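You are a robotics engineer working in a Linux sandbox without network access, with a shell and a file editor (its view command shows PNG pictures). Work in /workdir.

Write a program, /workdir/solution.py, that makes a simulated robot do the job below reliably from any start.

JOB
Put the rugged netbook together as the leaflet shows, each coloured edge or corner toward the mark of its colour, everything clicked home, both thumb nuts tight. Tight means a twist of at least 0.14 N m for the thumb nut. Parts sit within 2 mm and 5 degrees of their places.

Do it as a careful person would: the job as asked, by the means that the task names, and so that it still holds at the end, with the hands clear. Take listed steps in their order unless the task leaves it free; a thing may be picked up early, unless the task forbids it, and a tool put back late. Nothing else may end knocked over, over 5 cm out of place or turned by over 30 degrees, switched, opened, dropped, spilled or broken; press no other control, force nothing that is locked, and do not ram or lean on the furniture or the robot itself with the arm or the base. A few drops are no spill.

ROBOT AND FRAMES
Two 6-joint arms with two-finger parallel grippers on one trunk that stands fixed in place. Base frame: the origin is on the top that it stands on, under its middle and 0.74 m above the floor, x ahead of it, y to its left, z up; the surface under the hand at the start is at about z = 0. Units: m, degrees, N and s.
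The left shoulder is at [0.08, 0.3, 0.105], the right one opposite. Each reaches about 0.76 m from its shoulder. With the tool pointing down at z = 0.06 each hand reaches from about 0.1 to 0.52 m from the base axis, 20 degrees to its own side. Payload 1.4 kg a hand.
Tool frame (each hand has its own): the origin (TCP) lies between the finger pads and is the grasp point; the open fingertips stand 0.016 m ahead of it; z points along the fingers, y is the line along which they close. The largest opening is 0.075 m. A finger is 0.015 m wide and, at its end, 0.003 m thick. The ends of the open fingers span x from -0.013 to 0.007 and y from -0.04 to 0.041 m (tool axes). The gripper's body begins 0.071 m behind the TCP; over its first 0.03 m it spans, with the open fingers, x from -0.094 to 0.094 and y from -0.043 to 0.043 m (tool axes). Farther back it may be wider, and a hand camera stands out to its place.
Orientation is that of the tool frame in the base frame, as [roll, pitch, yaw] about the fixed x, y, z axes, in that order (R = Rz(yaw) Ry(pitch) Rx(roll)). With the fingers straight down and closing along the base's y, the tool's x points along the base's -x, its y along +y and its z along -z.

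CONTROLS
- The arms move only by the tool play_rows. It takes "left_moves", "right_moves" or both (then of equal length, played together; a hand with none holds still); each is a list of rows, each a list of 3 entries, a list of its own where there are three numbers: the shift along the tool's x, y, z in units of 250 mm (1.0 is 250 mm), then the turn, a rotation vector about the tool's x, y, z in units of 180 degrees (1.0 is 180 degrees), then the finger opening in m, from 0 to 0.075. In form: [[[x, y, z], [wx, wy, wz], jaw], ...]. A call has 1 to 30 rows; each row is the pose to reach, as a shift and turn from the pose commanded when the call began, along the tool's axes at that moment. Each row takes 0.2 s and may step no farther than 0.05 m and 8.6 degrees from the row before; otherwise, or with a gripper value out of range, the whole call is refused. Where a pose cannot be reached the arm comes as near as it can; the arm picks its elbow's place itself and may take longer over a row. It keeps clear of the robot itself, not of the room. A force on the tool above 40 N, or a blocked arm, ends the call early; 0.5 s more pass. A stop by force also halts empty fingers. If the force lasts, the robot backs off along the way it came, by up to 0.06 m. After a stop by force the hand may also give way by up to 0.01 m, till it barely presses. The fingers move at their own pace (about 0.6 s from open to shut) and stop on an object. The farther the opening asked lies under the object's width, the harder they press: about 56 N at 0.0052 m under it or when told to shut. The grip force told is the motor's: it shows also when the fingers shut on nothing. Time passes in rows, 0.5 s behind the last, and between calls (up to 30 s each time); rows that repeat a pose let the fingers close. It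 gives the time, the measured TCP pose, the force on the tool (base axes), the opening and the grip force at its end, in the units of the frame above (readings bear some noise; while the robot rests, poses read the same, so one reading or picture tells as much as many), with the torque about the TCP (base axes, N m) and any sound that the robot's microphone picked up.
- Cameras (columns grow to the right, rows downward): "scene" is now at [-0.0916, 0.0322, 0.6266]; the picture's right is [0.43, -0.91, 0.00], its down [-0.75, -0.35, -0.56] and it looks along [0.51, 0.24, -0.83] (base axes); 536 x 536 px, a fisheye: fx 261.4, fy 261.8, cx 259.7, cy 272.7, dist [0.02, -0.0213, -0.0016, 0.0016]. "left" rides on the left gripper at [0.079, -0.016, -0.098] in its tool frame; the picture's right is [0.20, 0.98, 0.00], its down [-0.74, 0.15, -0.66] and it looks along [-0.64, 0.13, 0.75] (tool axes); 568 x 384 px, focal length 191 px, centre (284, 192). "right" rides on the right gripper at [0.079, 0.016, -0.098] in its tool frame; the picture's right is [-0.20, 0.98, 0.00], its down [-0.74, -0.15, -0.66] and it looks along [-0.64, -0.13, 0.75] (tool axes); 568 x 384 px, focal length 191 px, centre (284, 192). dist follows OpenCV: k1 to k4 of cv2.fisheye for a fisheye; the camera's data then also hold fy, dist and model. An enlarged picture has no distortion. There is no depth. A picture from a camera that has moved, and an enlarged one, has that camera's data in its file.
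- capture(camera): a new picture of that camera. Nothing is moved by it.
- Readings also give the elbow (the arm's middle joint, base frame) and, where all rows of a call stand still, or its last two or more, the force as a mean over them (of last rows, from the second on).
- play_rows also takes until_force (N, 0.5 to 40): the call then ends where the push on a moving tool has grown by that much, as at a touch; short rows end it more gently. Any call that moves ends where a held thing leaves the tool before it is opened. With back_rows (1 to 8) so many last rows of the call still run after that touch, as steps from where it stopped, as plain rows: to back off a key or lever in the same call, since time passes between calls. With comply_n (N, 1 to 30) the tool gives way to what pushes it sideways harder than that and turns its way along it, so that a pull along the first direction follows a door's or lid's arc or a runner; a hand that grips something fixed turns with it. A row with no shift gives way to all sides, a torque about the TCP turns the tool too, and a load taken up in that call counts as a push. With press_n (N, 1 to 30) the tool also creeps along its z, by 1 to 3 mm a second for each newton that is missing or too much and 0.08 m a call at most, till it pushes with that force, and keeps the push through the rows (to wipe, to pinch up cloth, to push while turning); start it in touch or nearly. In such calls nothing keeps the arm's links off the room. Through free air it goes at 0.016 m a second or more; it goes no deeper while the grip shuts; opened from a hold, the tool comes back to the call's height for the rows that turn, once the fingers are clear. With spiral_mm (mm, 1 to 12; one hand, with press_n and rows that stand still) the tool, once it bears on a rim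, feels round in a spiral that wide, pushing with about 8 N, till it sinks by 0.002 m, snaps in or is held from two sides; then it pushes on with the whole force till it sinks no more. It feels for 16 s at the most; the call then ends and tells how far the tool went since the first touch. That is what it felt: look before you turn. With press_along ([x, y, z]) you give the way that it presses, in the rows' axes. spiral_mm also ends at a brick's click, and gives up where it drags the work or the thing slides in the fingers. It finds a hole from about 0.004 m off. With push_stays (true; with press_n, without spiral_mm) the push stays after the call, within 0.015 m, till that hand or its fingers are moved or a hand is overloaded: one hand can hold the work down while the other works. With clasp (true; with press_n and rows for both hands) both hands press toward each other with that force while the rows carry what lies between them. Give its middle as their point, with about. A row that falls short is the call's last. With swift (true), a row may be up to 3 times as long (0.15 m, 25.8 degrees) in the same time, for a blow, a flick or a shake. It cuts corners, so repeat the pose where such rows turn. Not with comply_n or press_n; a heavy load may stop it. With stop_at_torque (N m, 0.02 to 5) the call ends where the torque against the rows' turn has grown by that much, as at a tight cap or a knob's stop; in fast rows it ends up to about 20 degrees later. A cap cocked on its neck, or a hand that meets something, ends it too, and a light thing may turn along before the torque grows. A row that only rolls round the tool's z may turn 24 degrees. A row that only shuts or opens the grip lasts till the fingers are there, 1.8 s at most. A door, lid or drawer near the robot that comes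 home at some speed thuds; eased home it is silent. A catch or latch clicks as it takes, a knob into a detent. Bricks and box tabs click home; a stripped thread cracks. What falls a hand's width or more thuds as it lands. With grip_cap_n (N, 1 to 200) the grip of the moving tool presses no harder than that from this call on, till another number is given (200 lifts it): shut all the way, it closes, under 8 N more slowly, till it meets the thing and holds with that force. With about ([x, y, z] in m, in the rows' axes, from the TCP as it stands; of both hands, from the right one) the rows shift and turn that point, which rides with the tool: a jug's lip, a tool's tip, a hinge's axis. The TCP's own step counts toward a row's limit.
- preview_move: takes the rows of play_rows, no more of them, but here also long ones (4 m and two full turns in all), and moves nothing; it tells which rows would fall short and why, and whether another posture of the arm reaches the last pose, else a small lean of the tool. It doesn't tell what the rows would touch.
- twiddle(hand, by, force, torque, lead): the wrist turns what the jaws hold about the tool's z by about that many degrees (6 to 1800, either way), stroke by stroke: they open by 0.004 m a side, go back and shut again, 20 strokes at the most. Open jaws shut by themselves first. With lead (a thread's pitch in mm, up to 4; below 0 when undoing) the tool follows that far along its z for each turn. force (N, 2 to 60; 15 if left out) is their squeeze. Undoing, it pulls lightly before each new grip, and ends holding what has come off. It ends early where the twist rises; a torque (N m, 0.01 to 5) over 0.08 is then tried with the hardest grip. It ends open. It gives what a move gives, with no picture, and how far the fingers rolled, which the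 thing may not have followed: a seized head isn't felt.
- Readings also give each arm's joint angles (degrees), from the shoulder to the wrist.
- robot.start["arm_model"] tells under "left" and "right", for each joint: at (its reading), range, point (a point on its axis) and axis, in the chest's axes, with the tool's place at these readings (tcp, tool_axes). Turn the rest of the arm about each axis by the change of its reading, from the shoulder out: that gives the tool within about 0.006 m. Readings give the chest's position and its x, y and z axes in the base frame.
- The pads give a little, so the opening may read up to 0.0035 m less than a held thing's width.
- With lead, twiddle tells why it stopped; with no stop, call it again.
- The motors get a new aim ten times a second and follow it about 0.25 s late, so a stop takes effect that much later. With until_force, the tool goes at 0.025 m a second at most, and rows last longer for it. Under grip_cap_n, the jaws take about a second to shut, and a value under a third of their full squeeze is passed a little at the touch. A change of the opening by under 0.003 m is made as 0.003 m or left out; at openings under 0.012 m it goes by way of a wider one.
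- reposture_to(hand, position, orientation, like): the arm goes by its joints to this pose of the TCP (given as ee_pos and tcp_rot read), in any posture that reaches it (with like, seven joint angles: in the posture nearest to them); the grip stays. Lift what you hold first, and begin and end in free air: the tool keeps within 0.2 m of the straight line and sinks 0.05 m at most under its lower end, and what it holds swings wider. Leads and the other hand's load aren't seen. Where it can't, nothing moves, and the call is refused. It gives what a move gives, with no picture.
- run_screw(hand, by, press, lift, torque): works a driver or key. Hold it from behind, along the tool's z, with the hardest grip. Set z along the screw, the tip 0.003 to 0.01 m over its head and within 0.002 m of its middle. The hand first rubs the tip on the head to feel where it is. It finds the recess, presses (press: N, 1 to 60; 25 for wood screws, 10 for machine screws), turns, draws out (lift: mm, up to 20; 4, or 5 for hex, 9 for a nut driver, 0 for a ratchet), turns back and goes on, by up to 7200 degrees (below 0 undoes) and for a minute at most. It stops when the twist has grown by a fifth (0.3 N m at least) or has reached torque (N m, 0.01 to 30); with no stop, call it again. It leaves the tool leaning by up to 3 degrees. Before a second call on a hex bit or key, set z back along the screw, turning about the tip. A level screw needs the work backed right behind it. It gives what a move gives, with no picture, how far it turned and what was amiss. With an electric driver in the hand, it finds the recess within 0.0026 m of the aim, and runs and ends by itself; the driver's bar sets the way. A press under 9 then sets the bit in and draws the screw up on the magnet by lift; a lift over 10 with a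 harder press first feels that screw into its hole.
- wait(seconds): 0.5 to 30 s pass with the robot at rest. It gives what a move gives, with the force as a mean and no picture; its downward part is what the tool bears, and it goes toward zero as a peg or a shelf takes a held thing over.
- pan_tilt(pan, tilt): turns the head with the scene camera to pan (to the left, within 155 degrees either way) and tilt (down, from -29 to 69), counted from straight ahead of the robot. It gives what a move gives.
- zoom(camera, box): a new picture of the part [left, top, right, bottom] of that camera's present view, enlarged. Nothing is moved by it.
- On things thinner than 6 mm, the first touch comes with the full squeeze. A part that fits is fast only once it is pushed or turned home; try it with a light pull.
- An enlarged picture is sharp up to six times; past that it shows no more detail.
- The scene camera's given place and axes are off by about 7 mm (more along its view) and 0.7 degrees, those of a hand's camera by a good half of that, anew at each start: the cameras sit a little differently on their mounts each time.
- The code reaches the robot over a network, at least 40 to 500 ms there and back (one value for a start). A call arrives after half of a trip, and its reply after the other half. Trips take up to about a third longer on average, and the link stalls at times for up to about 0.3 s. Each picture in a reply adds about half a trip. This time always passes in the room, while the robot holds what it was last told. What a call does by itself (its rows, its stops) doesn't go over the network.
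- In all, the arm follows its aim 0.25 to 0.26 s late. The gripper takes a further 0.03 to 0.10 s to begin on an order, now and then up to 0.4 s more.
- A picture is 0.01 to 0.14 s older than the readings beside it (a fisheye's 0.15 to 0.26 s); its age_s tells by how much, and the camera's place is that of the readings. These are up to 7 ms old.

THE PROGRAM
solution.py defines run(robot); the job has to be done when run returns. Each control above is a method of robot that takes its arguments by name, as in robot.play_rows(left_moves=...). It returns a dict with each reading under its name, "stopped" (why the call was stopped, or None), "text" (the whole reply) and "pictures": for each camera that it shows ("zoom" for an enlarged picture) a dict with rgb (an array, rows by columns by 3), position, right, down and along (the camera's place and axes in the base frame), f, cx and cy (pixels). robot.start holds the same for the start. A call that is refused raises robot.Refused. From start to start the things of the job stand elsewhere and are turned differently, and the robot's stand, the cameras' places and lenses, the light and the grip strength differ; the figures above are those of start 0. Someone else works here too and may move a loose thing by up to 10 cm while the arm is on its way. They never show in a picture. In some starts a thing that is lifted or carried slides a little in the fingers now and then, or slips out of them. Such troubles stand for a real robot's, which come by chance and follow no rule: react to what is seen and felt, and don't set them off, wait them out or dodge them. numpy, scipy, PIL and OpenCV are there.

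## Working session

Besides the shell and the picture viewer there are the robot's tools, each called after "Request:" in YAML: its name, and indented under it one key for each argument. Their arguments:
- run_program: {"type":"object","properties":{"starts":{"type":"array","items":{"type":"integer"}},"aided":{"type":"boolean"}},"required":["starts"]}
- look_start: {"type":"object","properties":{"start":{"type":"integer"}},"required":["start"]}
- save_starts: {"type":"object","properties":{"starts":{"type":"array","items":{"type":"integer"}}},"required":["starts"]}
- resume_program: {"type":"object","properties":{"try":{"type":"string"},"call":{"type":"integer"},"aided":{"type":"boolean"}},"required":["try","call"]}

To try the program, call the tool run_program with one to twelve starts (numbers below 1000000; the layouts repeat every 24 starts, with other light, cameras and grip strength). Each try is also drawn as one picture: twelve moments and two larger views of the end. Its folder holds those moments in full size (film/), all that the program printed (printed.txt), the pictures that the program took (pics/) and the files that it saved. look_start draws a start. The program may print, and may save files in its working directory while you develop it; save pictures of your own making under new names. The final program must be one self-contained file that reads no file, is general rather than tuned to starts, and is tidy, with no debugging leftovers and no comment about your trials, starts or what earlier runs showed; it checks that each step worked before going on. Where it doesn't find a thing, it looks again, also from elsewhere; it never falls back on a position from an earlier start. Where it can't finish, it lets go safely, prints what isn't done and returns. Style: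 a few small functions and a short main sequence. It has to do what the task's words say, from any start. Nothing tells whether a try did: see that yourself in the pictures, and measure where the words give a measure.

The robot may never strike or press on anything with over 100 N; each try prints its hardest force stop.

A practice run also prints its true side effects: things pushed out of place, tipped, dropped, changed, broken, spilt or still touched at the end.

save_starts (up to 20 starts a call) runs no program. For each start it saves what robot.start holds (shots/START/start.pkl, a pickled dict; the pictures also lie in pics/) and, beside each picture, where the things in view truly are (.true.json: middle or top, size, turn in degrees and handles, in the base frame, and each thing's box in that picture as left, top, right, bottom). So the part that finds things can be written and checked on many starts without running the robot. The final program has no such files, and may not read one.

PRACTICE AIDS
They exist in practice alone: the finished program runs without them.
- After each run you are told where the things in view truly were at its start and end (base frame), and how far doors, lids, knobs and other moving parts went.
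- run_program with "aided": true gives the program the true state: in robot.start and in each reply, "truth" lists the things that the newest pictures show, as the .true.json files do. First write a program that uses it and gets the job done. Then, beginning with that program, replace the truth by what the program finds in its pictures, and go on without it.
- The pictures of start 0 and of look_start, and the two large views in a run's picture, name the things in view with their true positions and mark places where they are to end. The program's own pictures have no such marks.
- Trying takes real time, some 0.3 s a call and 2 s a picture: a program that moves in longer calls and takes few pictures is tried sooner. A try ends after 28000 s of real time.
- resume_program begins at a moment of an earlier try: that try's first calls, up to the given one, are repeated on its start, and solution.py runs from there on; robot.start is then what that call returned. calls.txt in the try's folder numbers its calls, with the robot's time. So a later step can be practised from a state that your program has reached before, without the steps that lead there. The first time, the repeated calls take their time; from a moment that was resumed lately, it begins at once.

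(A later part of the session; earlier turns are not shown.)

```bash
cd /workdir/dev && wc -l vis.py shapes.py arm.py plan.py survey.py work.py main.py && cat plan.py
```

```text
   371 vis.py
   106 shapes.py
   348 arm.py
   118 plan.py
   280 survey.py
   478 work.py
   221 main.py
  1922 total
from arm import *


# ---------------------------------------------------------------- what goes where, and how it can be held

Kind = namedtuple('Kind', 'turns lever perch weight proud grips')
Seat = namedtuple('Seat', 'kind place entry')
Hold = namedtuple('Hold', 'strain arm key hand grasp width slack leeway')
Move = namedtuple('Move', 'strain start end')

# For each kind of part: how many turns leave it looking the same; how far out its guides lie and how high it is laid
# out (mm); its weight (N); how far above its seat it rests on its catch, if it has one (mm); and its grips as the place
# of the fingertips, the turn of the closing line from the part's y, and the width.
KINDS = {
    'fan': Kind(2, 30, 0, 0, 0, [(0, 0, 2.5, 0, 50), (0, 0, 2.5, 90, 50)]),
    'processor': Kind(1, 18, 12, 0, 0, [(0, 0, -1, 0, 35), (0, 0, -1, 90, 35)]),
    'heat sink': Kind(1, 28, 3, 1, 0, [(-6, 0, 0, 0, 40), (10, 0, 0, 0, 40), (0, -8, 0, 90, 60)]),
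    'clip': Kind(2, 28, 12, 0, 2, [(0, 0, 0, 0, 10.8)]),
    'coin cell': Kind(24, 0, 12, 0, 1.5, [(0, 0, -1, 0, 20)]),
    'wireless card': Kind(1, 15, 12, 0, 2, [(0, 0, -1.2, 0, 26.9), (0, 0, -1.2, 90, 30)]),
    'memory': Kind(1, 34, 12, 0, 1.2, [(0, 0, -0.2, 0, 29.9), (0, 0, -0.2, 90, 67.8)]),
    'speaker': Kind(2, 24, 0, 0, 0, [(0, 0, 3.5, 0, 15.8), (0, 0, 3.5, 90, 56)]),
    'inlet': Kind(1, 8, 0, 0, 0, [(0, -3, 7.5, 90, 13.6)]),
    'disk': Kind(1, 39, 0, 0.5, 0, [(0, 0, 2, 90, 54)]),
    'cover': Kind(1, 70, 0, 1.2, 0, [(0, 0, 4, 0, 13)]),
    'nut': Kind(24, 0, 0, 0, 4, [(0, 0, 2.5, 0, 19.6)]),
    'battery': Kind(1, 70, 0, 3, 5, [(0, 0, 16, 0, 47.4)]),
    'foot': Kind(24, 0, 0, 0, 0.5, [(0, 0, 5, 0, 18)]),
    'fingertips': Kind(1, 0, 0, 0, 0, [(0, 0, 0, 0, 0)]),
}
MAKESHIFTS = {'heat sink': [(-48, 12, 1.5, 0, 7.5), (-95.6, -27, 0, 90, 12.8)], 'inlet': [(0, 0, 4, 0, 15.7)],
              'clip': [(0, 0, -0.5, 90, 65.8)]}
SKEWS = (0, -12, 12, -24, 24)

# The leaflet's order: the kind, its place in the netbook (mm and degrees) and the height at which its guides begin.
SEATS = [Seat(kind, flat(x * MM, y * MM, z * MM, yaw), entry * MM) for kind, x, y, z, yaw, entry in [
    ('fan', -77.9, 19.5, 0, 0, 7), ('processor', -16.05, 45.5, 2, 0, 4.7), ('heat sink', -16.05, 45.5, 5, 0, 14.4),
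    ('clip', -16.05, 45.5, 10.5, 30.26, 14.4), ('coin cell', 33, 38.5, 2.45, 0, 6.2),
    ('wireless card', -80.1, -26.5, 2, 0, 4.7), ('memory', -4.05, -1.5, 2, 0, 4.7), ('memory', -4.05, -45.5, 2, 0, 4.7),
    ('speaker', -78, -55.5, 0, 0, 8), ('speaker', 78, -55.5, 0, 0, 8), ('inlet', 92, 65.5, 0, 0, 4.7),
    ('disk', 80, 9.5, 0, 0, 4.7), ('cover', 0, 0, 15, 0, 25), *[('nut', x, y, 17, 0, 25) for x, y in STUDS],
    ('battery', 0, 108, -3, 0, 14.8), *[('foot', x, y, RIM, 0, 18.4) for x, y in PEGS]]]


@lru_cache(None)
def grasps(kind):
    """Arrays of hand poses in the part's frame, of their widths, leans and skews, and of whether they are makeshifts.

    Each grip is taken from both sides and leans about the closing line. Makeshifts only serve to fetch a part nearer.
    """
    grips, turns = KINDS[kind].grips, KINDS[kind].turns
    found = [(flat(x * MM, y * MM, z * MM, yaw + side + skew) @ pose(rotation=turn([0, np.radians(lean), 0]))
              @ flat(-np.clip(lean / 25, -1, 1) * 5 * MM), width * MM, lean, np.radians(abs(skew)), skew != 0 or k >= len(grips))
             for k, (x, y, z, yaw, width) in enumerate(grips + MAKESHIFTS.get(kind, []))
             for side, lean, skew in product((0, 180), range(-45, 46, 5), SKEWS if turns < 3 and width < 55 else [0])]
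    return [np.array(column) for column in zip(*found)]


def finger_gap(hand, opening, things):
    """The least gap between the fingers and the things, which are (shape, pose) pairs."""
    own, gaps = fingers(round(min(opening, WIDE), 3)), [0.01]
    points = np.r_[own.edges[own.edges[:, 2] < 0.03][::2, :3], own.corners]
    for shape, place in things:
        relative = inv(place) @ hand
        if np.linalg.norm(relative[:2, 3]) < 0.08 + np.linalg.norm(shape.corners, axis=1).max():
            gaps += [shape.gaps(apply(relative, points)).min(), own.gaps(apply(inv(relative), shape.corners)).min()]
    return min(gaps)


def widest(hand, width, things):
    """An opening of the fingers that shares the free space between the part and the things round it."""
    gap = finger_gap(hand, width + 3 * MM, things)
    return next((width + spare for spare in np.array([18, 13, 9, 6]) * MM
                 if finger_gap(hand, width + spare, things) > min(spare / 4, gap - 0.1 * MM)), width + 4 * MM)


def holds(arms, kind, place, things, spare, lift=0.0, leeway=0.0, partners=None):
    """Yields the easiest way for each arm and grasp to hold a part at this place, with the jaws opened by spare.

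    In the netbook, where the fingers may have to stay higher, lift tells by how much. With leeway, holds may be makeshifts
    and use up that much of the margin round the furniture. With partners, only their arms and grasps are tried.
    """
    (poses, widths, leans, skews, makeshifts), turns, options, done = grasps(kind), KINDS[kind].turns, [], set()
    hands = np.array([place @ flat(yaw=360 * k / turns) @ poses for k in range(turns)])
    grazing = (leans < 0) * (2 if lift else 0.5)  # a hand that leans toward its camera sees the work at a flat angle
    leaning = (leans / 15) ** 2 * (1 + grazing + KINDS[kind].weight * (lift > 0))
    for arm in arms:
        angles = arm.solve(hands)
        room = np.minimum(arm.room(hands), arm.room(flat(z=0.02) @ hands) + 2)
        strains = 6 / np.maximum(room, 1) + leaning + np.maximum(0.8 - angles[..., 2], 0) * 7 + 8 * skews
        options += [(strains[k, n], arm, (arm.side, n), hands[k, n], angles[k, n]) for k, n in np.argwhere(room > 3)
                    if ((arm.side, n) in partners if partners is not None else leeway or not makeshifts[n])]
    for strain, arm, key, hand, angles in sorted(options, key=lambda o: o[0] + (partners[o[2]].strain if partners else 0)):
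        if key in done:
            continue
        grasp, width, skew, balls = poses[key[1]], widths[key[1]], skews[key[1]], arm.balls(angles, loaded=False)[:-2]
        slack, clearance = width / np.cos(skew) - width + 0.016 * np.tan(skew), (balls[:, 2] - balls[:, 3]).min()
        space = min(arm.space(balls), clearance) if clearance > 0 else -1
        gap = finger_gap(flat(z=lift) @ hand, width + slack + spare, things) if space > -leeway else 0
        if gap > 0.2 * MM and ball_gap(balls[balls[:, 3] > 0.01], things) > -5 * MM:
            crowding = 12 * MM / (gap + 2 * MM) + (0.01 / (space + 0.004) if space > 0 else 2.5 - 2 * space / MM)
            done.add(key)
            yield Hold(strain + crowding, arm, key, hand, grasp, width, slack, leeway)


@lru_cache(None)
def route_gap(arm, *angles):
    return arm.route(arm.ready, np.array(angles))[0]


def reachable(hold):
    return route_gap(hold.arm, *hold.arm.solve(hold.hand)) > -1.3 * hold.leeway - 2 * MM


def paired(partners, others):
    """The first of the other holds whose partner of the same arm and grasp can be reached, as a move; or None."""
    return next((Move(partners[hold.key].strain + hold.strain, partners[hold.key], hold) for hold in others
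                 if hold.key in partners and reachable(partners[hold.key])), None)
```

```bash
cd /workdir/dev && cat arm.py
```

```text
from shapes import *
from devlog import log, show, U


# ---------------------------------------------------------------- the arms
# An arm's six angles: heading, upper arm, forearm and wrist pitch, wrist lean, roll. The hand's frame lies between
# the ends of the fingertips, with z up along the fingers, y along their closing line and the camera toward -x.

AXES = np.array([[0, 0, 1], [0, 1, 0], [0, 1, 0], [0, 1, 0], [1, 0, 0], [0, 0, 1]], float)
HAND_IN_TOOL = pose((1 * MM, 0, 16 * MM), np.diag([-1.0, 1, -1]))
STIFFNESS = np.array([80, 80, 80, 10, 10, 10])
PLAY = np.radians([0.32, 1.05, 0.9, 0.72, 0.86, 0.72])
WIDE, CRUISE, SHOULDER_TORQUE, WRIST_TORQUE = 0.075, 0.065, 11.2, 3.2
PARKED = np.radians([0, -40, 85, -135, 0, 0])
STRETCH, FOLD = np.radians([18, 130])

# Balls round the gripper, the camera, its stalk and its line of sight: x, y, z in the hand's frame and radius.
GRIPPER = MM * np.array([[44, 0, 115, 62], [20, 30, 85, 30], [20, -30, 85, 30], [74, 32, 102, 27], [74, -32, 102, 27],
                         [45, 0, 170, 45], [-82, 16, 117, 22], [-82, -16, 117, 22], [-45, 0, 160, 25], [-26, 0, 38, 3],
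                         [-52, 0, 76, 3]])


class Mishap(Exception):
    """A step didn't work."""


def ball_gap(balls, obstacles):
    """The least gap between the balls and the obstacles, which are (shape, pose) pairs."""
    return min((shape.gaps(apply(inv(place), balls[:, :3])) - balls[:, 3]).min() for shape, place in obstacles)


class Chain:
    """The geometry of one arm."""

    def __init__(self, start, side):
        model, used = start['arm_model'][side], [0, 1, 3, 4, 5, 6]
        points, axes = np.array(model['point'])[used] + start['chest position'], np.array(model['axis'])[used]
        hand = pose(np.add(model['tcp'], start['chest position']), np.array(model['tool_axes']).T) @ HAND_IN_TOOL
        wrist = points[5] + axes[5] * (axes[5] @ (points[4] - points[5]))
        lengths = np.linalg.norm(np.diff([*points[1:4], wrist], axis=0), axis=1)
        self.links = np.array([[*points[0, :2], points[1, 2]], [np.linalg.norm((points[1] - points[0])[:2]), 0, 0],
                               UP * lengths[0], UP * lengths[1], -UP * lengths[2], 0 * UP, -apply(inv(hand), wrist)])
        self.rest = self.angles(hand)
        signs = np.sign((self.jacobian(self.rest)[3:].T * axes).sum(1))
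        ranges = np.array(model['range'])[used] - np.array(model['at'])[used, None]
        self.limits = np.sort(self.rest[:, None] + signs[:, None] * np.radians(ranges)).T

    def frames(self, angles):
        steps = [pose(link, turn(axis * angle)) for link, axis, angle in zip(self.links, AXES, angles)]
        return np.array(list(accumulate([*steps, pose(self.links[6])], np.matmul)))

    def hand(self, angles):
        return self.frames(angles)[-1]

    def jacobian(self, angles):
        frames = self.frames(angles)
        axes = (frames[:6, :3, :3] @ AXES[:, :, None])[:, :, 0]
        return np.c_[np.cross(axes, frames[6, :3, 3] - frames[:6, :3, 3]), axes].T

    def angles(self, hand):
        """The angles for one hand pose or an array of them; NaN where the arm is too short."""
        x, y, z = np.moveaxis(hand[..., :3, 3] - hand[..., :3, :3] @ self.links[6] - self.links[0], -1, 0)
        heading = np.arctan2(y, x)
        cos, sin = np.cos(heading)[..., None], np.sin(heading)[..., None]
        ahead, aside = cos * hand[..., 0, :3] + sin * hand[..., 1, :3], cos * hand[..., 1, :3] - sin * hand[..., 0, :3]
        pitch = np.arctan2(ahead[..., 2], hand[..., 2, 2])
        upper, fore, drop = self.links[2:5, 2]
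        out, high = np.hypot(x, y) - self.links[1, 0] - drop * np.sin(pitch), z - drop * np.cos(pitch)
        bend = (out ** 2 + high ** 2 - upper ** 2 - fore ** 2) / (2 * upper * fore)
        elbow = np.arccos(np.where(np.abs(bend) < 1, bend, np.nan))
        shoulder = np.arctan2(out, high) - np.arctan2(fore * np.sin(elbow), upper + fore * np.cos(elbow))
        return np.stack([heading, shoulder, elbow, pitch - shoulder - elbow, -np.arcsin(np.clip(aside[..., 2], -1, 1)),
                         np.arctan2(aside[..., 0], aside[..., 1])], -1)

    def room(self, angles):
        """How many degrees the angles keep from their limits, from a straight elbow and from a folded one."""
        elbow = angles[..., 2:3]
        spare = np.concatenate([angles - self.limits[0], self.limits[1] - angles, elbow - STRETCH, FOLD - elbow], -1)
        return np.degrees(np.nan_to_num(spare.min(-1), nan=-1))


class Arm:
    """One arm with its camera. Poses are the hand's true ones; angles are those that the motors read."""

    def __init__(self, robot, side, furniture):
        self.robot, self.side, self.chain, self.furniture = robot, side, Chain(robot.start, side), furniture
        self.offsets, self.gains, self.drift = np.zeros(6), np.ones(6), np.eye(4)
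        self.play, self.sag = PLAY.copy(), np.zeros(6)
        self.jaw, self.clicked, self.clarity = WIDE, False, 0
        self.held = self.hold = self.grasp = None
        self.base = flat(*self.chain.links[0, :2])
        self.inward = -np.sign(self.base[1, 3])
        self.ready = self.solve(self.base @ flat(0, 0, 0.1, 10 * self.inward) @ flat(0.28))
        self.read(robot.start)
        self.command = self.angles
        self.mount = self.told_mount = inv(self.hand()) @ View(robot.start['pictures'][side]).told

    def listen(self, reply):
        heard = str(reply.get('heard'))
        self.clicked = 'snap' in heard or self.clicked and 'pop' not in heard

    def read(self, reply):
        self.reply, self.width = reply, reply[self.side + '_width']
        log('reply', reply)
        self.listen(reply)
        rotation = Rotation.from_euler('xyz', reply[self.side + '_tcp_rot'], degrees=True).as_matrix()
        self.angles = self.chain.angles(pose(reply[self.side + '_ee_pos'], rotation) @ HAND_IN_TOOL)

    def bent(self, angles):
        return self.chain.rest + self.offsets + self.gains * (angles - self.chain.rest)

    def hand(self, angles=None):
        return self.drift @ self.chain.hand(self.bent(self.angles if angles is None else angles))

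    def solve(self, hand):
        return self.chain.rest + (self.chain.angles(inv(self.drift) @ hand) - self.chain.rest - self.offsets) / self.gains

    def room(self, hand):
        """How many degrees the joints keep from their limits at these poses; less where the camera nears the base."""
        camera = (hand @ np.r_[GRIPPER[6, :3] * [1, 0, 1], 1])[..., :2] - self.base[:2, 3]
        return np.minimum(self.chain.room(self.solve(hand)), (np.linalg.norm(camera, axis=-1) - 0.1) / (2 * MM))

    def balls(self, angles, loaded=True):
        """Balls that enclose the forearm, the wrist and the gripper, and points on the fingers' ends and the load."""
        *_, elbow, wrist, lean, _, hand = self.drift @ self.chain.frames(self.bent(angles))
        links = np.r_[np.linspace(elbow[:3, 3], wrist[:3, 3], 5), [lean[:3, 3]]]
        points = [[0, self.jaw / 2, 0], [0, -self.jaw / 2, 0]]
        if self.held and loaded:
            points = np.r_[points, apply(inv(self.grasp), self.held.shape.edges[::10, :3])]
        return np.r_[np.c_[links, np.full(6, 0.05)], np.c_[apply(hand, GRIPPER[:, :3]), GRIPPER[:, 3]],
                     np.c_[apply(hand, points), np.zeros(len(points))]]

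    def space(self, balls):
        """The least gap between these balls and the furniture or the robot itself."""
        return ball_gap(balls, [*self.furniture, (MAST_ROOM, np.eye(4)), (BASE_ROOM, flat(*self.base[:2, 3] * [1, -1]))])

    def send(self, commands, rests=2, **options):
        """Plays the commanded angles as rows."""
        steps = [self.command]
        for command in commands:
            command = np.clip(command, *(self.chain.limits + [[0.01], [-0.01]]))
            gap = between(self.chain.hand(steps[-1]), self.chain.hand(command))
            count = int(max(np.linalg.norm(gap[:3]) / 0.042, np.linalg.norm(gap[3:]) / 0.13)) + 1
            steps += list(np.linspace(steps[-1], command, count + 1)[1:])
        steps = steps[1:] + steps[-1:] * rests
        for first in range(0, len(steps), 30):
            origin = self.chain.hand(self.command) @ inv(HAND_IN_TOOL)
            moves = [between(origin, self.chain.hand(step) @ inv(HAND_IN_TOOL)) for step in steps[first:first + 30]]
            rows = [[(move[:3] / 0.25).tolist(), (move[3:] / np.pi).tolist(), float(self.jaw)] for move in moves]
            self.read(self.robot.play_rows(**{self.side + '_moves': rows}, **options))
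            self.command = steps[first:first + 30][-1]
            trouble = self.reply['stopped'] or next((key for key in self.reply if 'out of reach' in key), None)
            if trouble:
                self.restart(self.reach(flat(z=0.01) @ self.hand()))
                raise Mishap(f'the {self.side} arm was stopped: {trouble}')

    def restart(self, angles):
        """Goes to these angles by an absolute command, since a stop of either arm leaves the last one unknown."""
        tool = self.chain.hand(angles) @ inv(HAND_IN_TOOL)
        turned = Rotation.from_matrix(tool[:3, :3]).as_euler('xyz', degrees=True)
        self.read(self.robot.reposture_to(hand=self.side, position=tool[:3, 3].tolist(), orientation=turned.tolist()))
        self.command = angles

    def friction(self, angles):
        """How far each joint trails its command; at the shoulder that grows with the arm's outreach."""
        return self.play * [1, np.clip(-self.chain.jacobian(angles)[2, 1] / 0.33, 0.5, 1.5), 1, 1, 1, 1]

    def bear(self, angles, push=0):
        """Allows for the weight of the held part at this posture, and for a push that the hand is to give."""
        self.sag = (UP * (self.held.weight if self.held else 0) + push) @ self.chain.jacobian(angles)[:3] / STIFFNESS

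    def follow(self, path, rests=3, ease=False):
        """Leads the joints through these angles, each commanded ahead by its friction; returns the ways they last went.

        With ease, the last row takes that lead off again.
        """
        at, commands, way = self.angles, [], np.zeros(6)
        for angles in path:
            moving, lead = np.abs(angles - at) > np.radians(0.1), self.friction(angles)
            turned = np.where(moving, np.sign(angles - at), way)
            if (turned != way).any() and len(path) > 1:
                commands.append(at + self.sag + turned * lead * 0.8)
            at, way = np.where(moving, angles, at), turned
            commands.append(at + self.sag + way * lead)
        before = self.angles  #D
        self.send(commands + commands[-1:] * (rests - ease) + [at + self.sag] * ease, 0)
        log('move', self.side, int(ease), *[np.degrees(v).round(2).tolist() for v in (at, at - before, at - self.angles, way / 57.3, self.play, self.sag)])
        return way

    def adjust(self, path):
        """Makes a short move in free air, and learns from how far the joints miss its end."""
        moved = np.abs(path[-1] - self.angles) > 0.004
        way = self.follow(path, ease=True)
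        miss = np.clip(path[-1] - self.angles, -0.02, 0.02) * moved
        small = np.clip(miss, -0.005, 0.005)
        self.play = np.clip(self.play + 0.15 * way * small + 0.02 * (PLAY - self.play), 0.6 * PLAY, 1.4 * PLAY)
        self.sag = np.clip(self.sag + 0.6 * miss - 0.45 * small, -0.025, 0.025)

    def reach(self, hand):
        """The angles for this pose or, where a joint can't follow, for its place with the least lean in or out."""
        across = np.cross(unit((hand[:3, 3] - self.base[:3, 3]) * [1, 1, 0]), UP)
        leans = sorted(range(-20, 70), key=abs)
        angles = self.solve(np.array([pose(hand[:3, 3], turn(across * np.radians(lean)) @ hand[:3, :3]) for lean in leans]))
        room = self.chain.room(angles * [1, 1, 1, 1, 1, 0])
        return angles[np.argmax(room > min(2, room.max() - 0.1))]

    def polar(self, angles):
        """The hand's bearing from the arm's base, its distance and height, its turn from that bearing and its lean."""
        hand = inv(self.base) @ self.hand(angles)
        x, y, z = hand[:3, 3]
        yaw, pitch, roll = Rotation.from_matrix(hand[:3, :3]).as_euler('ZYX')
        twist = angles[5] + (yaw - np.arctan2(y, x) - angles[5] + np.pi) % (2 * np.pi) - np.pi
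        return np.array([np.arctan2(y, x), np.hypot(x, y), z, twist, pitch, roll])

    def passing(self, polar):
        """The angles for a pose on the way, raised so far that the hand and its load clear all that lies about."""
        bearing, distance, height, twist, pitch, roll = polar
        hand = self.base @ flat(yaw=np.degrees(bearing)) @ pose(
            (distance, 0, height), Rotation.from_euler('ZYX', [twist, pitch, roll]).as_matrix())
        for _ in range(2):
            balls = self.balls(self.reach(hand))
            hand[2, 3] += max(CRUISE - (balls[:, 2] - 0.7 * balls[:, 3]).min(), 0)
        return self.reach(hand)

    def route(self, first, last):
        """A way between two postures that rises, swings over and comes down; and its gap to the furniture."""
        ends, best = [self.polar(first), self.polar(last)], (-np.inf, None)
        for outmost, farthest, extra in ((0.05, 0.42, 0), (0.05, 0.33, 0), (-1.5, 0.33, 0), (0.05, 0.36, 0.05), (0.05, 0.27, 0.03)):
            stops = ends[:]
            if best[1] or np.abs((ends[1] - ends[0]) * [1, 3, 0, 0.5, 0.5, 0.5]).max() > 0.2:
                inner = np.sort(self.inward * np.array([outmost, 1.15]))
                stops[1:1] = [np.r_[np.clip(bearing, *inner), np.clip(distance, 0.27, farthest), CRUISE + extra, rest]
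                              for bearing, distance, _, *rest in ends]
            way = [self.passing(polar) for a, b in zip(stops, stops[1:]) for polar in np.linspace(
                a, b, int(np.abs((b - a) * [1.4, 4, 0, 1, 1, 1]).max() / 0.12) + 2)[1:]]
            way = [self.passing(ends[0]), *way]
            gap = self.space(np.concatenate([self.balls(angles) for angles in way]))
            if gap > best[0] + 2 * MM:
                best = gap, [*self.straight(first, way[0]), *way[1:], *self.straight(way[-1], last)]
            if gap > 0.01:
                break
        return best

    def straight(self, first, last, step=0.018):
        """Angles along the straight line between two postures."""
        here, way = self.hand(first), between(self.hand(first), self.hand(last))
        count = int(np.linalg.norm(way[:3]) / step) + 1
        return [self.reach(nudge(here, way * k / count)) for k in range(1, count)] + [last]

    def travel(self, angles):
        if self.hand()[2, 3] > 0.25:
            self.restart(self.ready)
        _, way = self.route(self.angles, angles)
        log('route', _ * 1e3, len(way))
        self.bear(angles)
        self.follow(way, ease=True)

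    def park(self):
        """Folds the arm upward, out of the other arm's way and the scene camera's sight."""
        if self.hand()[2, 3] < 0.25:
            self.travel(self.ready)
            self.follow([PARKED], rests=0)

    def line(self, hand):
        """Angles for a slow move along a straight line to this pose."""
        return self.straight(self.angles, self.reach(hand), 0.006)

    def rise(self, height, rests=1):
        self.bear(self.angles)
        self.follow(self.line(flat(z=height) @ self.hand()), rests)

    def rise_to(self, height):
        """Raises the hand to this height at least: straight up and then, as far as that falls short, by the shoulder."""
        if self.hand()[2, 3] < height - 3 * MM:
            self.rise(height - self.hand()[2, 3], rests=3)
        for _ in range(2):
            if self.hand()[2, 3] < height - 4 * MM:
                log('short', (height - self.hand()[2, 3]) * 1e3)
                self.swing(height + 2 * MM)

    def swung(self, angles, height):
        """The angles with the shoulder alone turned so far that the hand is at this height."""
        angles = angles.copy()
        for _ in range(3):
            angles[1] += (height - self.hand(angles)[2, 3]) / self.chain.jacobian(angles)[2, 1]
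        return angles

    def swing(self, height):
        """Brings the hand to this height by the shoulder alone, which leaves the other joints held by their friction."""
        count = int(abs(height - self.hand()[2, 3]) / 0.005) + 1
        self.follow(np.linspace(self.angles, self.swung(self.angles, height), count + 1)[1:])

    def trim(self, height):
        """Corrects the hand's height by elbow and wrist, as the shoulder moves in jumps when the arm is far out."""
        goal = np.r_[self.hand()[:2, 3], height]
        for tolerance in np.linspace(0.8, 1.6, 5) * MM:
            miss = goal - self.hand()[:3, 3]
            if abs(miss[2]) < tolerance:
                return
            elbow, wrist = np.linalg.lstsq(self.chain.jacobian(self.angles)[:3, 2:4], np.maximum(miss, -3 * MM), rcond=None)[0]
            aim = self.angles + [0, 0, elbow + np.sign(elbow) * 0.0015, wrist, 0, 0]
            self.follow([aim], ease=True)
            self.sag[2] = np.clip(self.sag[2] + np.clip(0.6 * (aim[2] - self.angles[2]), -0.007, 0.007), -0.02, 0.02)
            log('trim', miss * 1e3, (height - self.hand()[2, 3]) * 1e3)

    def strength(self, angles):
        """How hard the hand can press down in this posture before the shoulder or the wrist gives too far."""
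        levers = self.chain.jacobian(angles)[2]
        return min(SHOULDER_TORQUE / abs(levers[1]), WRIST_TORQUE / np.linalg.norm(levers[3:5]))

    def press(self, *forces):
        """Loads the joints so that the resting hand presses straight down, with each force in turn till a click."""
        last = 0
        for force in np.unique(np.minimum(forces, self.strength(self.angles))):
            resting = self.angles + self.sag + self.friction(self.angles) * [0, 1, 0, 0, 0, 0]
            load = -self.chain.jacobian(self.angles)[2] / STIFFNESS
            self.send([resting + load * step for step in np.linspace(last, force, int((force - last) / 5) + 2)[1:]])
            log('pressed', force, self.reply.get(self.side + '_mean force'), self.clicked, self.hand()[:3, 3] * 1e3)
            last = force
            if self.clicked:
                break
        self.send(np.linspace(self.command, self.angles + self.sag, int(last / 12) + 2)[1:], rests=1)

    def grip(self, opening, **options):
        """Moves the fingers, with the strain taken off the joints."""
        self.jaw = min(opening, WIDE)
        self.send([self.angles + self.sag], **options)

    def look(self, points=None, margin=0.0):
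        """A picture by the hand's camera, enlarged till it just holds the points with a margin round them."""
        lens = self.robot.start['pictures'][self.side]
        centre = half = middle = np.array([lens['cx'], lens['cy']])
        if points is not None:
            seen = apply(inv(self.hand() @ self.mount), points)
            corners = np.concatenate([(seen[:, :2] + k * margin) / np.maximum(seen[:, 2:], 0.02) for k in (1, -1)])
            corners = np.clip(centre + lens['f'] * corners, 0, 2 * centre)
            half = centre * np.clip((np.ptp(corners, axis=0) / (2 * centre)).max(), 0.2, 1)
            middle = np.clip((corners.min(0) + corners.max(0)) / 2, half, 2 * centre - half)
        if half[0] < 0.95 * centre[0]:
            reply = self.robot.zoom(camera=self.side, box=[*(middle - half).tolist(), *(middle + half).tolist()])
        else:
            reply = self.robot.capture(camera=self.side)
        self.listen(reply)
        log('truth', reply)
        view = View(*reply['pictures'].values())
        self.angles = self.chain.angles(view.told @ inv(self.told_mount))
        view.place, view.blind = self.hand() @ self.mount, [(fingers(self.width), inv(self.mount))]
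        return view
```

```bash
cd /workdir/dev && sed -n 1,250p work.py
```

```text
from survey import *


# ---------------------------------------------------------------- looking closely

def spin(kind):
    """Whether a turn of such a part about its upright shows; as a factor for the doubt about that turn."""
    return 0.001 if KINDS[kind].turns > 2 else 1


def measure(view, part, guess, doubt, others):
    """Fits the part near the guess or else askew; returns its place and the share of its edges that were seen."""
    place, share, _ = best_fit(view, part.shape, guess, doubt, others, (3, 2, 1, 0.6), 6)
    if share < 0.85:
        tilts = np.minimum(12, 0.45 / np.abs(part.shape.corners).max(0)[1::-1])
        doubt = spread((6, 6, 4), (*tilts, 1.5 * tilts.min() * spin(part.kind)))
        askew = best_fit(view, part.shape, guess @ flat(z=0.003), doubt, others, (5, 3, 2, 1, 0.6), 40 if share < 0.7 else 15)
        log('askew', share, askew[1], between(guess, askew[0]) * U)
        place, share, _ = askew if askew[1] > share + 0.15 else (place, share, _)
    return view.place @ place, share


def locate(job, arm, part, radius):
    """Finds a part on the bench within radius of where it is thought to lie; returns the share of its edges seen."""
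    view = arm.look(apply(part.place, part.shape.corners), radius + 0.008)
    guess, turns, tilt = inv(view.place) @ part.place, KINDS[part.kind].turns, 5 if part.kind == 'heat sink' else 0.7
    alike = 1
    if radius:
        yaws = [0] if turns > 2 else range(-12, 13, 4) if radius < 0.05 else range(0, 360 // turns, 6)
        alike, guess = search(view, part.shape, guess, radius, yaws, seen_from(view, job.screens(part.kind)))
        log('search', part.kind, radius, float(alike))
        if alike < 0.35:
            show('nofind', view, [(part.shape, guess)])
            return 0
    place, share = measure(view, part, guess, spread((6, 6, 5), (tilt, tilt, 4 * spin(part.kind))), view.blind)
    log('locate', part.kind, share, between(part.place, place) * U, place[:3, 3] * 1e3)
    log('TRUE', part.kind, place)
    show('locate', view, [(part.shape, inv(view.place) @ place)])
    if share < (0.45 if alike > 0.6 else 0.75):
        return 0
    part.place = place
    return share


def rummage(job, view, kind, target, radius, hunches=()):
    """Looks near the target, and at the poses of any hunches, for a part that may lie askew; returns it with a rating."""
    shape, turns, found = SHAPES[kind], KINDS[kind].turns, []
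    others, yaws = seen_from(view, [*job.furniture, *job.things()]), range(0, 360 // turns if turns < 3 else 1, 6)
    fits = [fit(view, shape, inv(view.place) @ hunch, spread(10, 4), others, (12, 8, 5, 3, 2, 1)) for hunch in hunches]
    guesses = [search(view, shape, inv(view.place) @ flat(*target[:2], height), radius, yaws, others, True)[1]
               for height in (0, 0.012, BOARD_HEIGHT + 0.004, BOARD_HEIGHT + 0.017)]
    for guess in guesses + [place for place, _, _ in sorted(fits, key=lambda found: -found[1])[:1]]:
        place, share = measure(view, Part(kind, guess), guess, spread((6, 6, 6), (5, 5, 5 * spin(kind))), others)
        alike, _ = search(view, shape, inv(view.place) @ place, 2 * MM, [0], others)
        log('rummage', kind, float(alike), share, place[:3, 3] * 1e3, yaw_of(place), place[:3, 2])
        found.append(((alike + share / 2) * (alike > 0.4 and share > 0.5), Part(kind, place)))
    return max(found, key=lambda pair: pair[0])


def register(job, arm, view, doubt):
    """Corrects the arm's idea of where its hand is by what the view shows of the netbook."""
    guess = inv(view.place) @ job.netbook
    others = seen_from(view, [(part.shape, part.place) for part in job.loose if part is arm.held or job.in_netbook(part)])
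    place, share, _ = fit(view, job.built, guess, spread(doubt, doubt / 6), others, (doubt + 2, doubt / 2 + 1.5, 1.5, 1))
    log('register', share, between(guess, place) * U)
    if share < 0.6:
        wider = fit(view, job.built, guess, spread(2 * doubt, doubt / 3), others, (2 * doubt + 2, 1.6 * doubt, doubt, 1.5, 1))
        log('register wider', wider[1], between(guess, wider[0]) * U)
        place, share = wider[:2] if wider[1] > share + 0.25 else (place, share)
    if share < (0.5 if doubt > 3 else 0.25):
        show('noreg', view, [(job.built, place)])
        raise Mishap("the netbook isn't seen where it stood")
    arm.drift = job.netbook @ inv(view.place @ place) @ arm.drift
    view.place = arm.hand() @ arm.mount


def regauge(job, arm, view, reach):
    """Measures how the held part sits between the fingers, where it may have slid."""
    part, closing, guess = arm.held, np.abs(arm.grasp[:3, 1]) > 0.7, inv(arm.grasp @ arm.mount)
    others, share = seen_from(view, [(job.built, job.netbook)]), -1
    for shift, pivot, tries in ((max(reach / 2, 1.5), reach, 8), (5, 8, 30)):
        doubt = spread(np.where(closing, 0.3, shift), np.where(closing, pivot, shift / 8) * [1, 1, spin(part.kind)])
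        if share < 0.6:
            found = best_fit(view, part.shape, guess, doubt, others, (min(pivot, 5), min(0.6 * pivot, 3), 1, 0.6, 0.6), tries, 0.7)
            log('regauge', found[1], between(guess, found[0]) * U)
            place, share = found[:2] if found[1] > share + 0.08 else (place, share)
    show('held', view, [(part.shape, place), (job.built, inv(view.place) @ job.netbook)])
    if share < 0.35:
        raise Mishap(f"the {part.kind} isn't seen between the fingers")
    arm.grasp, part.place = inv(arm.mount @ place), view.place @ place
    log('TRUE', part.kind, part.place)


def sight_load(job, arm, doubt):
    """Looks at the netbook and at the part that the hand holds over it."""
    arm.held.place = arm.hand() @ inv(arm.grasp)
    view = arm.look(apply(arm.held.place, arm.held.shape.corners), 0.2 if doubt > 3 else 0.04)
    register(job, arm, view, doubt)
    regauge(job, arm, view, max(doubt, 2))


def inspect(job, arm, part, doubt=2):
    """Measures where a part lies in the netbook."""
    view = arm.look(apply(part.place, part.shape.corners), 0.2 if doubt > 3 else 0.04)
    register(job, arm, view, doubt)
    place, share = measure(view, part, inv(view.place) @ part.place, spread((3, 3, 2), (2, 2, 4 * spin(part.kind))),
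                           seen_from(view, [(job.built, job.netbook)]))
    log('inspect', part.kind, share, between(part.place, place) * U)
    log('TRUE', part.kind, place)
    show('inspect', view, [(part.shape, inv(view.place) @ place), (job.built, inv(view.place) @ job.netbook)])
    if share < 0.4:
        job.lose(part)
        raise Mishap(f"the {part.kind} isn't seen where it was put")
    part.place = place


def misfit(kind, goal, place):
    """How far the part's guides lie to the side of the goal and how far above it, and the part's tilt."""
    off, lever, turns = between(goal, place), KINDS[kind].lever * MM, KINDS[kind].turns
    twist = (off[5] + np.pi / turns) % (2 * np.pi / turns) - np.pi / turns
    tilt = np.linalg.norm((inv(goal) @ place)[:2, 2] * [1, 0.3 if kind == 'battery' else 1])  # it may rock on its catch
    log('misfit', off * U)
    return np.linalg.norm(off[:2]) + lever * abs(twist) / 2, off[2] + lever * tilt / 2, tilt


# ---------------------------------------------------------------- taking parts and putting them down

def settle(arm, goal, rise, tolerance, lever):
    """Corrects the posture until the shoulder alone would lower the hand to the goal; returns how far it was off."""
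    errors = []
    for attempt in range(20):
        landing = arm.swung(arm.angles, goal[2, 3])
        miss = np.r_[goal[:3, 3] - arm.hand(landing)[:3, 3], turn_of(goal @ inv(arm.hand(landing)))]
        error = np.linalg.norm(miss[:2]) + abs(miss[5]) * lever * MM
        above, tilt = arm.hand()[2, 3] - goal[2, 3], np.degrees(np.linalg.norm(miss[3:5]))
        errors.append(error + max(above - 2 * rise, 0))
        log('align', attempt, miss * U, 'above', above * 1e3)
        posed = tilt < 1.5 + attempt / 10 and -4 * MM < above - rise < 5 * MM
        if posed and error < tolerance * (1 + attempt / 8):
            return errors[0]
        if attempt % 5 == 4 and min(errors[-3:]) > 1.5 * MM:  # it may be caught on something
            rise += 4 * MM
            arm.rise(rise - above + 4 * MM, rests=3)
        elif posed and error < 5 * MM:
            steps = np.linalg.solve(arm.chain.jacobian(landing)[np.ix_([2, 0, 1, 5], [1, 3, 4, 5])], miss[[2, 0, 1, 5]])
            arm.adjust([arm.angles + np.r_[0, 0, 0, steps[1:]]])
        else:
            arm.adjust(arm.straight(arm.angles, arm.swung(arm.reach(goal), goal[2, 3] + rise), 0.008))
    raise Mishap(f"the {arm.side} hand doesn't settle")


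def descend(arm, height):
    """Lowers the hand to about this height, the last bit in small steps, unless something is in the way."""
    if arm.hand()[2, 3] > height + 2 * MM:
        arm.swing(height + 2 * MM)
    for _ in range(6):
        if arm.hand()[2, 3] > height + 0.5 * MM:
            remaining = arm.swung(arm.angles, height) - arm.angles
            arm.send([arm.command + np.clip(0.7 * remaining, 0.0015, 0.005) * [0, 1, 0, 0, 0, 0]])


def take(job, arm, part, hold):
    """From above the part, brings the fingers round it and shuts them; for a thin part they go down to the bench."""
    goal, top = part.place @ hold.grasp, part.shape.corners[:, 2].max() - hold.grasp[2, 3]
    if abs(goal[2, 1]) < 0.14 and not job.in_netbook(part):  # both fingertips are to reach equally low
        goal = nudge(goal, np.r_[0, 0, 0, -goal[2, 1] / goal[2, 2], 0, 0])
    rise = max(top + 5 * MM, 8 * MM, BOARD_HEIGHT * job.in_netbook(part) + 0.018 - goal[2, 3])
    arm.jaw = min(widest(goal, hold.width + hold.slack, job.things(part)), WIDE)
    arm.adjust(arm.line(flat(z=rise + 2 * MM) @ goal))
    settle(arm, goal, rise, 1.2 * MM, hold.width / MM / 2)
    touch = 1.5 * MM * (top < 5 * MM and not job.in_netbook(part) and not job.on_mat(part.place))
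    arm.swing(goal[2, 3] + MM - touch)
    arm.trim(goal[2, 3] - touch)
    arm.grip(0.0)
    slip = between(hold.grasp, inv(part.place) @ arm.hand())
    log('gripped', slip * U, arm.width * 1e3, hold.width * 1e3, arm.reply[arm.side + '_grip_force'])
    if arm.width < 3 * MM and not job.in_netbook(part):
        job.lose(part)
    if not -5 * MM < arm.width - hold.width < 1.5 * MM + hold.slack or slip[2] > 6 * MM:
        raise Mishap(f"the fingers didn't close on the {part.kind} as they should")
    arm.held, arm.hold, arm.grasp = part, hold._replace(hand=arm.hand()), nudge(hold.grasp, slip * [1, 0, 1, 0, 1, 0])


def lift(job, arm):
    """Raises the held part, with a pull that stays light if the part is stuck in the netbook."""
    part, before = arm.held, arm.hand()
    arm.rise(0.02, rests=3)
    if job.in_netbook(part) and arm.hand()[2, 3] < before[2, 3] + 0.005:
        arm.follow(arm.line(before))
        release(job, arm)
        part.seated = arm.clicked = True
        raise Mishap(f'the {part.kind} is fast already')


def strayed(hold, part):
    """How far the part lies from where the hold was planned for, with its turn counted in."""
    return np.linalg.norm(between(hold.hand @ inv(hold.grasp), part.place) * [1, 1, 1, 0.15, 0.15, 0.07])


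def approach(job, arm, part, hold):
    """From above the hold, finds the part on the bench, if need be from higher up; returns whether it was seen."""
    share = locate(job, arm, part, 0.025)
    if not share or strayed(hold, part) > 0.02:
        arm.rise(0.05, rests=3)
        if not (locate(job, arm, part, 0.12) or share):
            return False
        share, job.loose = 0, [other for other in job.loose if other is part or other.kind != part.kind
                               or np.linalg.norm(between(other.place, part.place)[:2]) > 0.015]
    if strayed(hold, part) < 0.02 and (share < 0.8 or strayed(hold, part) > 0.008):
        arm.adjust(arm.line(flat(z=0.025) @ part.place @ hold.grasp))
        locate(job, arm, part, 0)
    return True


def pick(job, part, hold):
    """Goes to the part and takes it; returns False if it lies otherwise now, so that a new plan is needed."""
    arm = job.use(hold.arm)
    arm.jaw, arm.drift, part.place = min(hold.width + hold.slack + 0.024, WIDE), np.eye(4), hold.hand @ inv(hold.grasp)
    arm.travel(arm.reach(flat(z=0.035) @ hold.hand))
    if job.in_netbook(part):
        inspect(job, arm, part, 5)
    elif not approach(job, arm, part, hold):
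        job.lose(part)
        return False
    if strayed(hold, part) > 0.02:
        return False
    take(job, arm, part, hold)
    lift(job, arm)
    return True


def release(job, arm):
    """Opens the fingers as far as there is room, and rises."""
    part, arm.held = arm.held, None
    part.place = arm.hand() @ inv(arm.grasp)
    arm.grip(widest(arm.hand(), arm.width + 1.2 * MM, job.things(part)))
    arm.rise_to(arm.hand()[2, 3] + part.shape.corners[:, 2].max() - arm.grasp[2, 3] + 0.012)


def lay_down(job, arm, hand):
    """Puts the held part down on the bench, with the hand in this pose."""
    part, arm.drift = arm.held, np.eye(4)
    arm.travel(arm.reach(flat(z=0.014) @ hand))
    with suppress(Mishap):
        settle(arm, hand, 0.01, 1.5 * MM, 0)
    descend(arm, hand[2, 3] - 0.004)
    log('laid', between(hand, arm.hand()) * U)
    release(job, arm)
    part.place = flat(*part.place[:2, 3], (hand @ inv(arm.hold.grasp))[2, 3], yaw_of(part.place))
```

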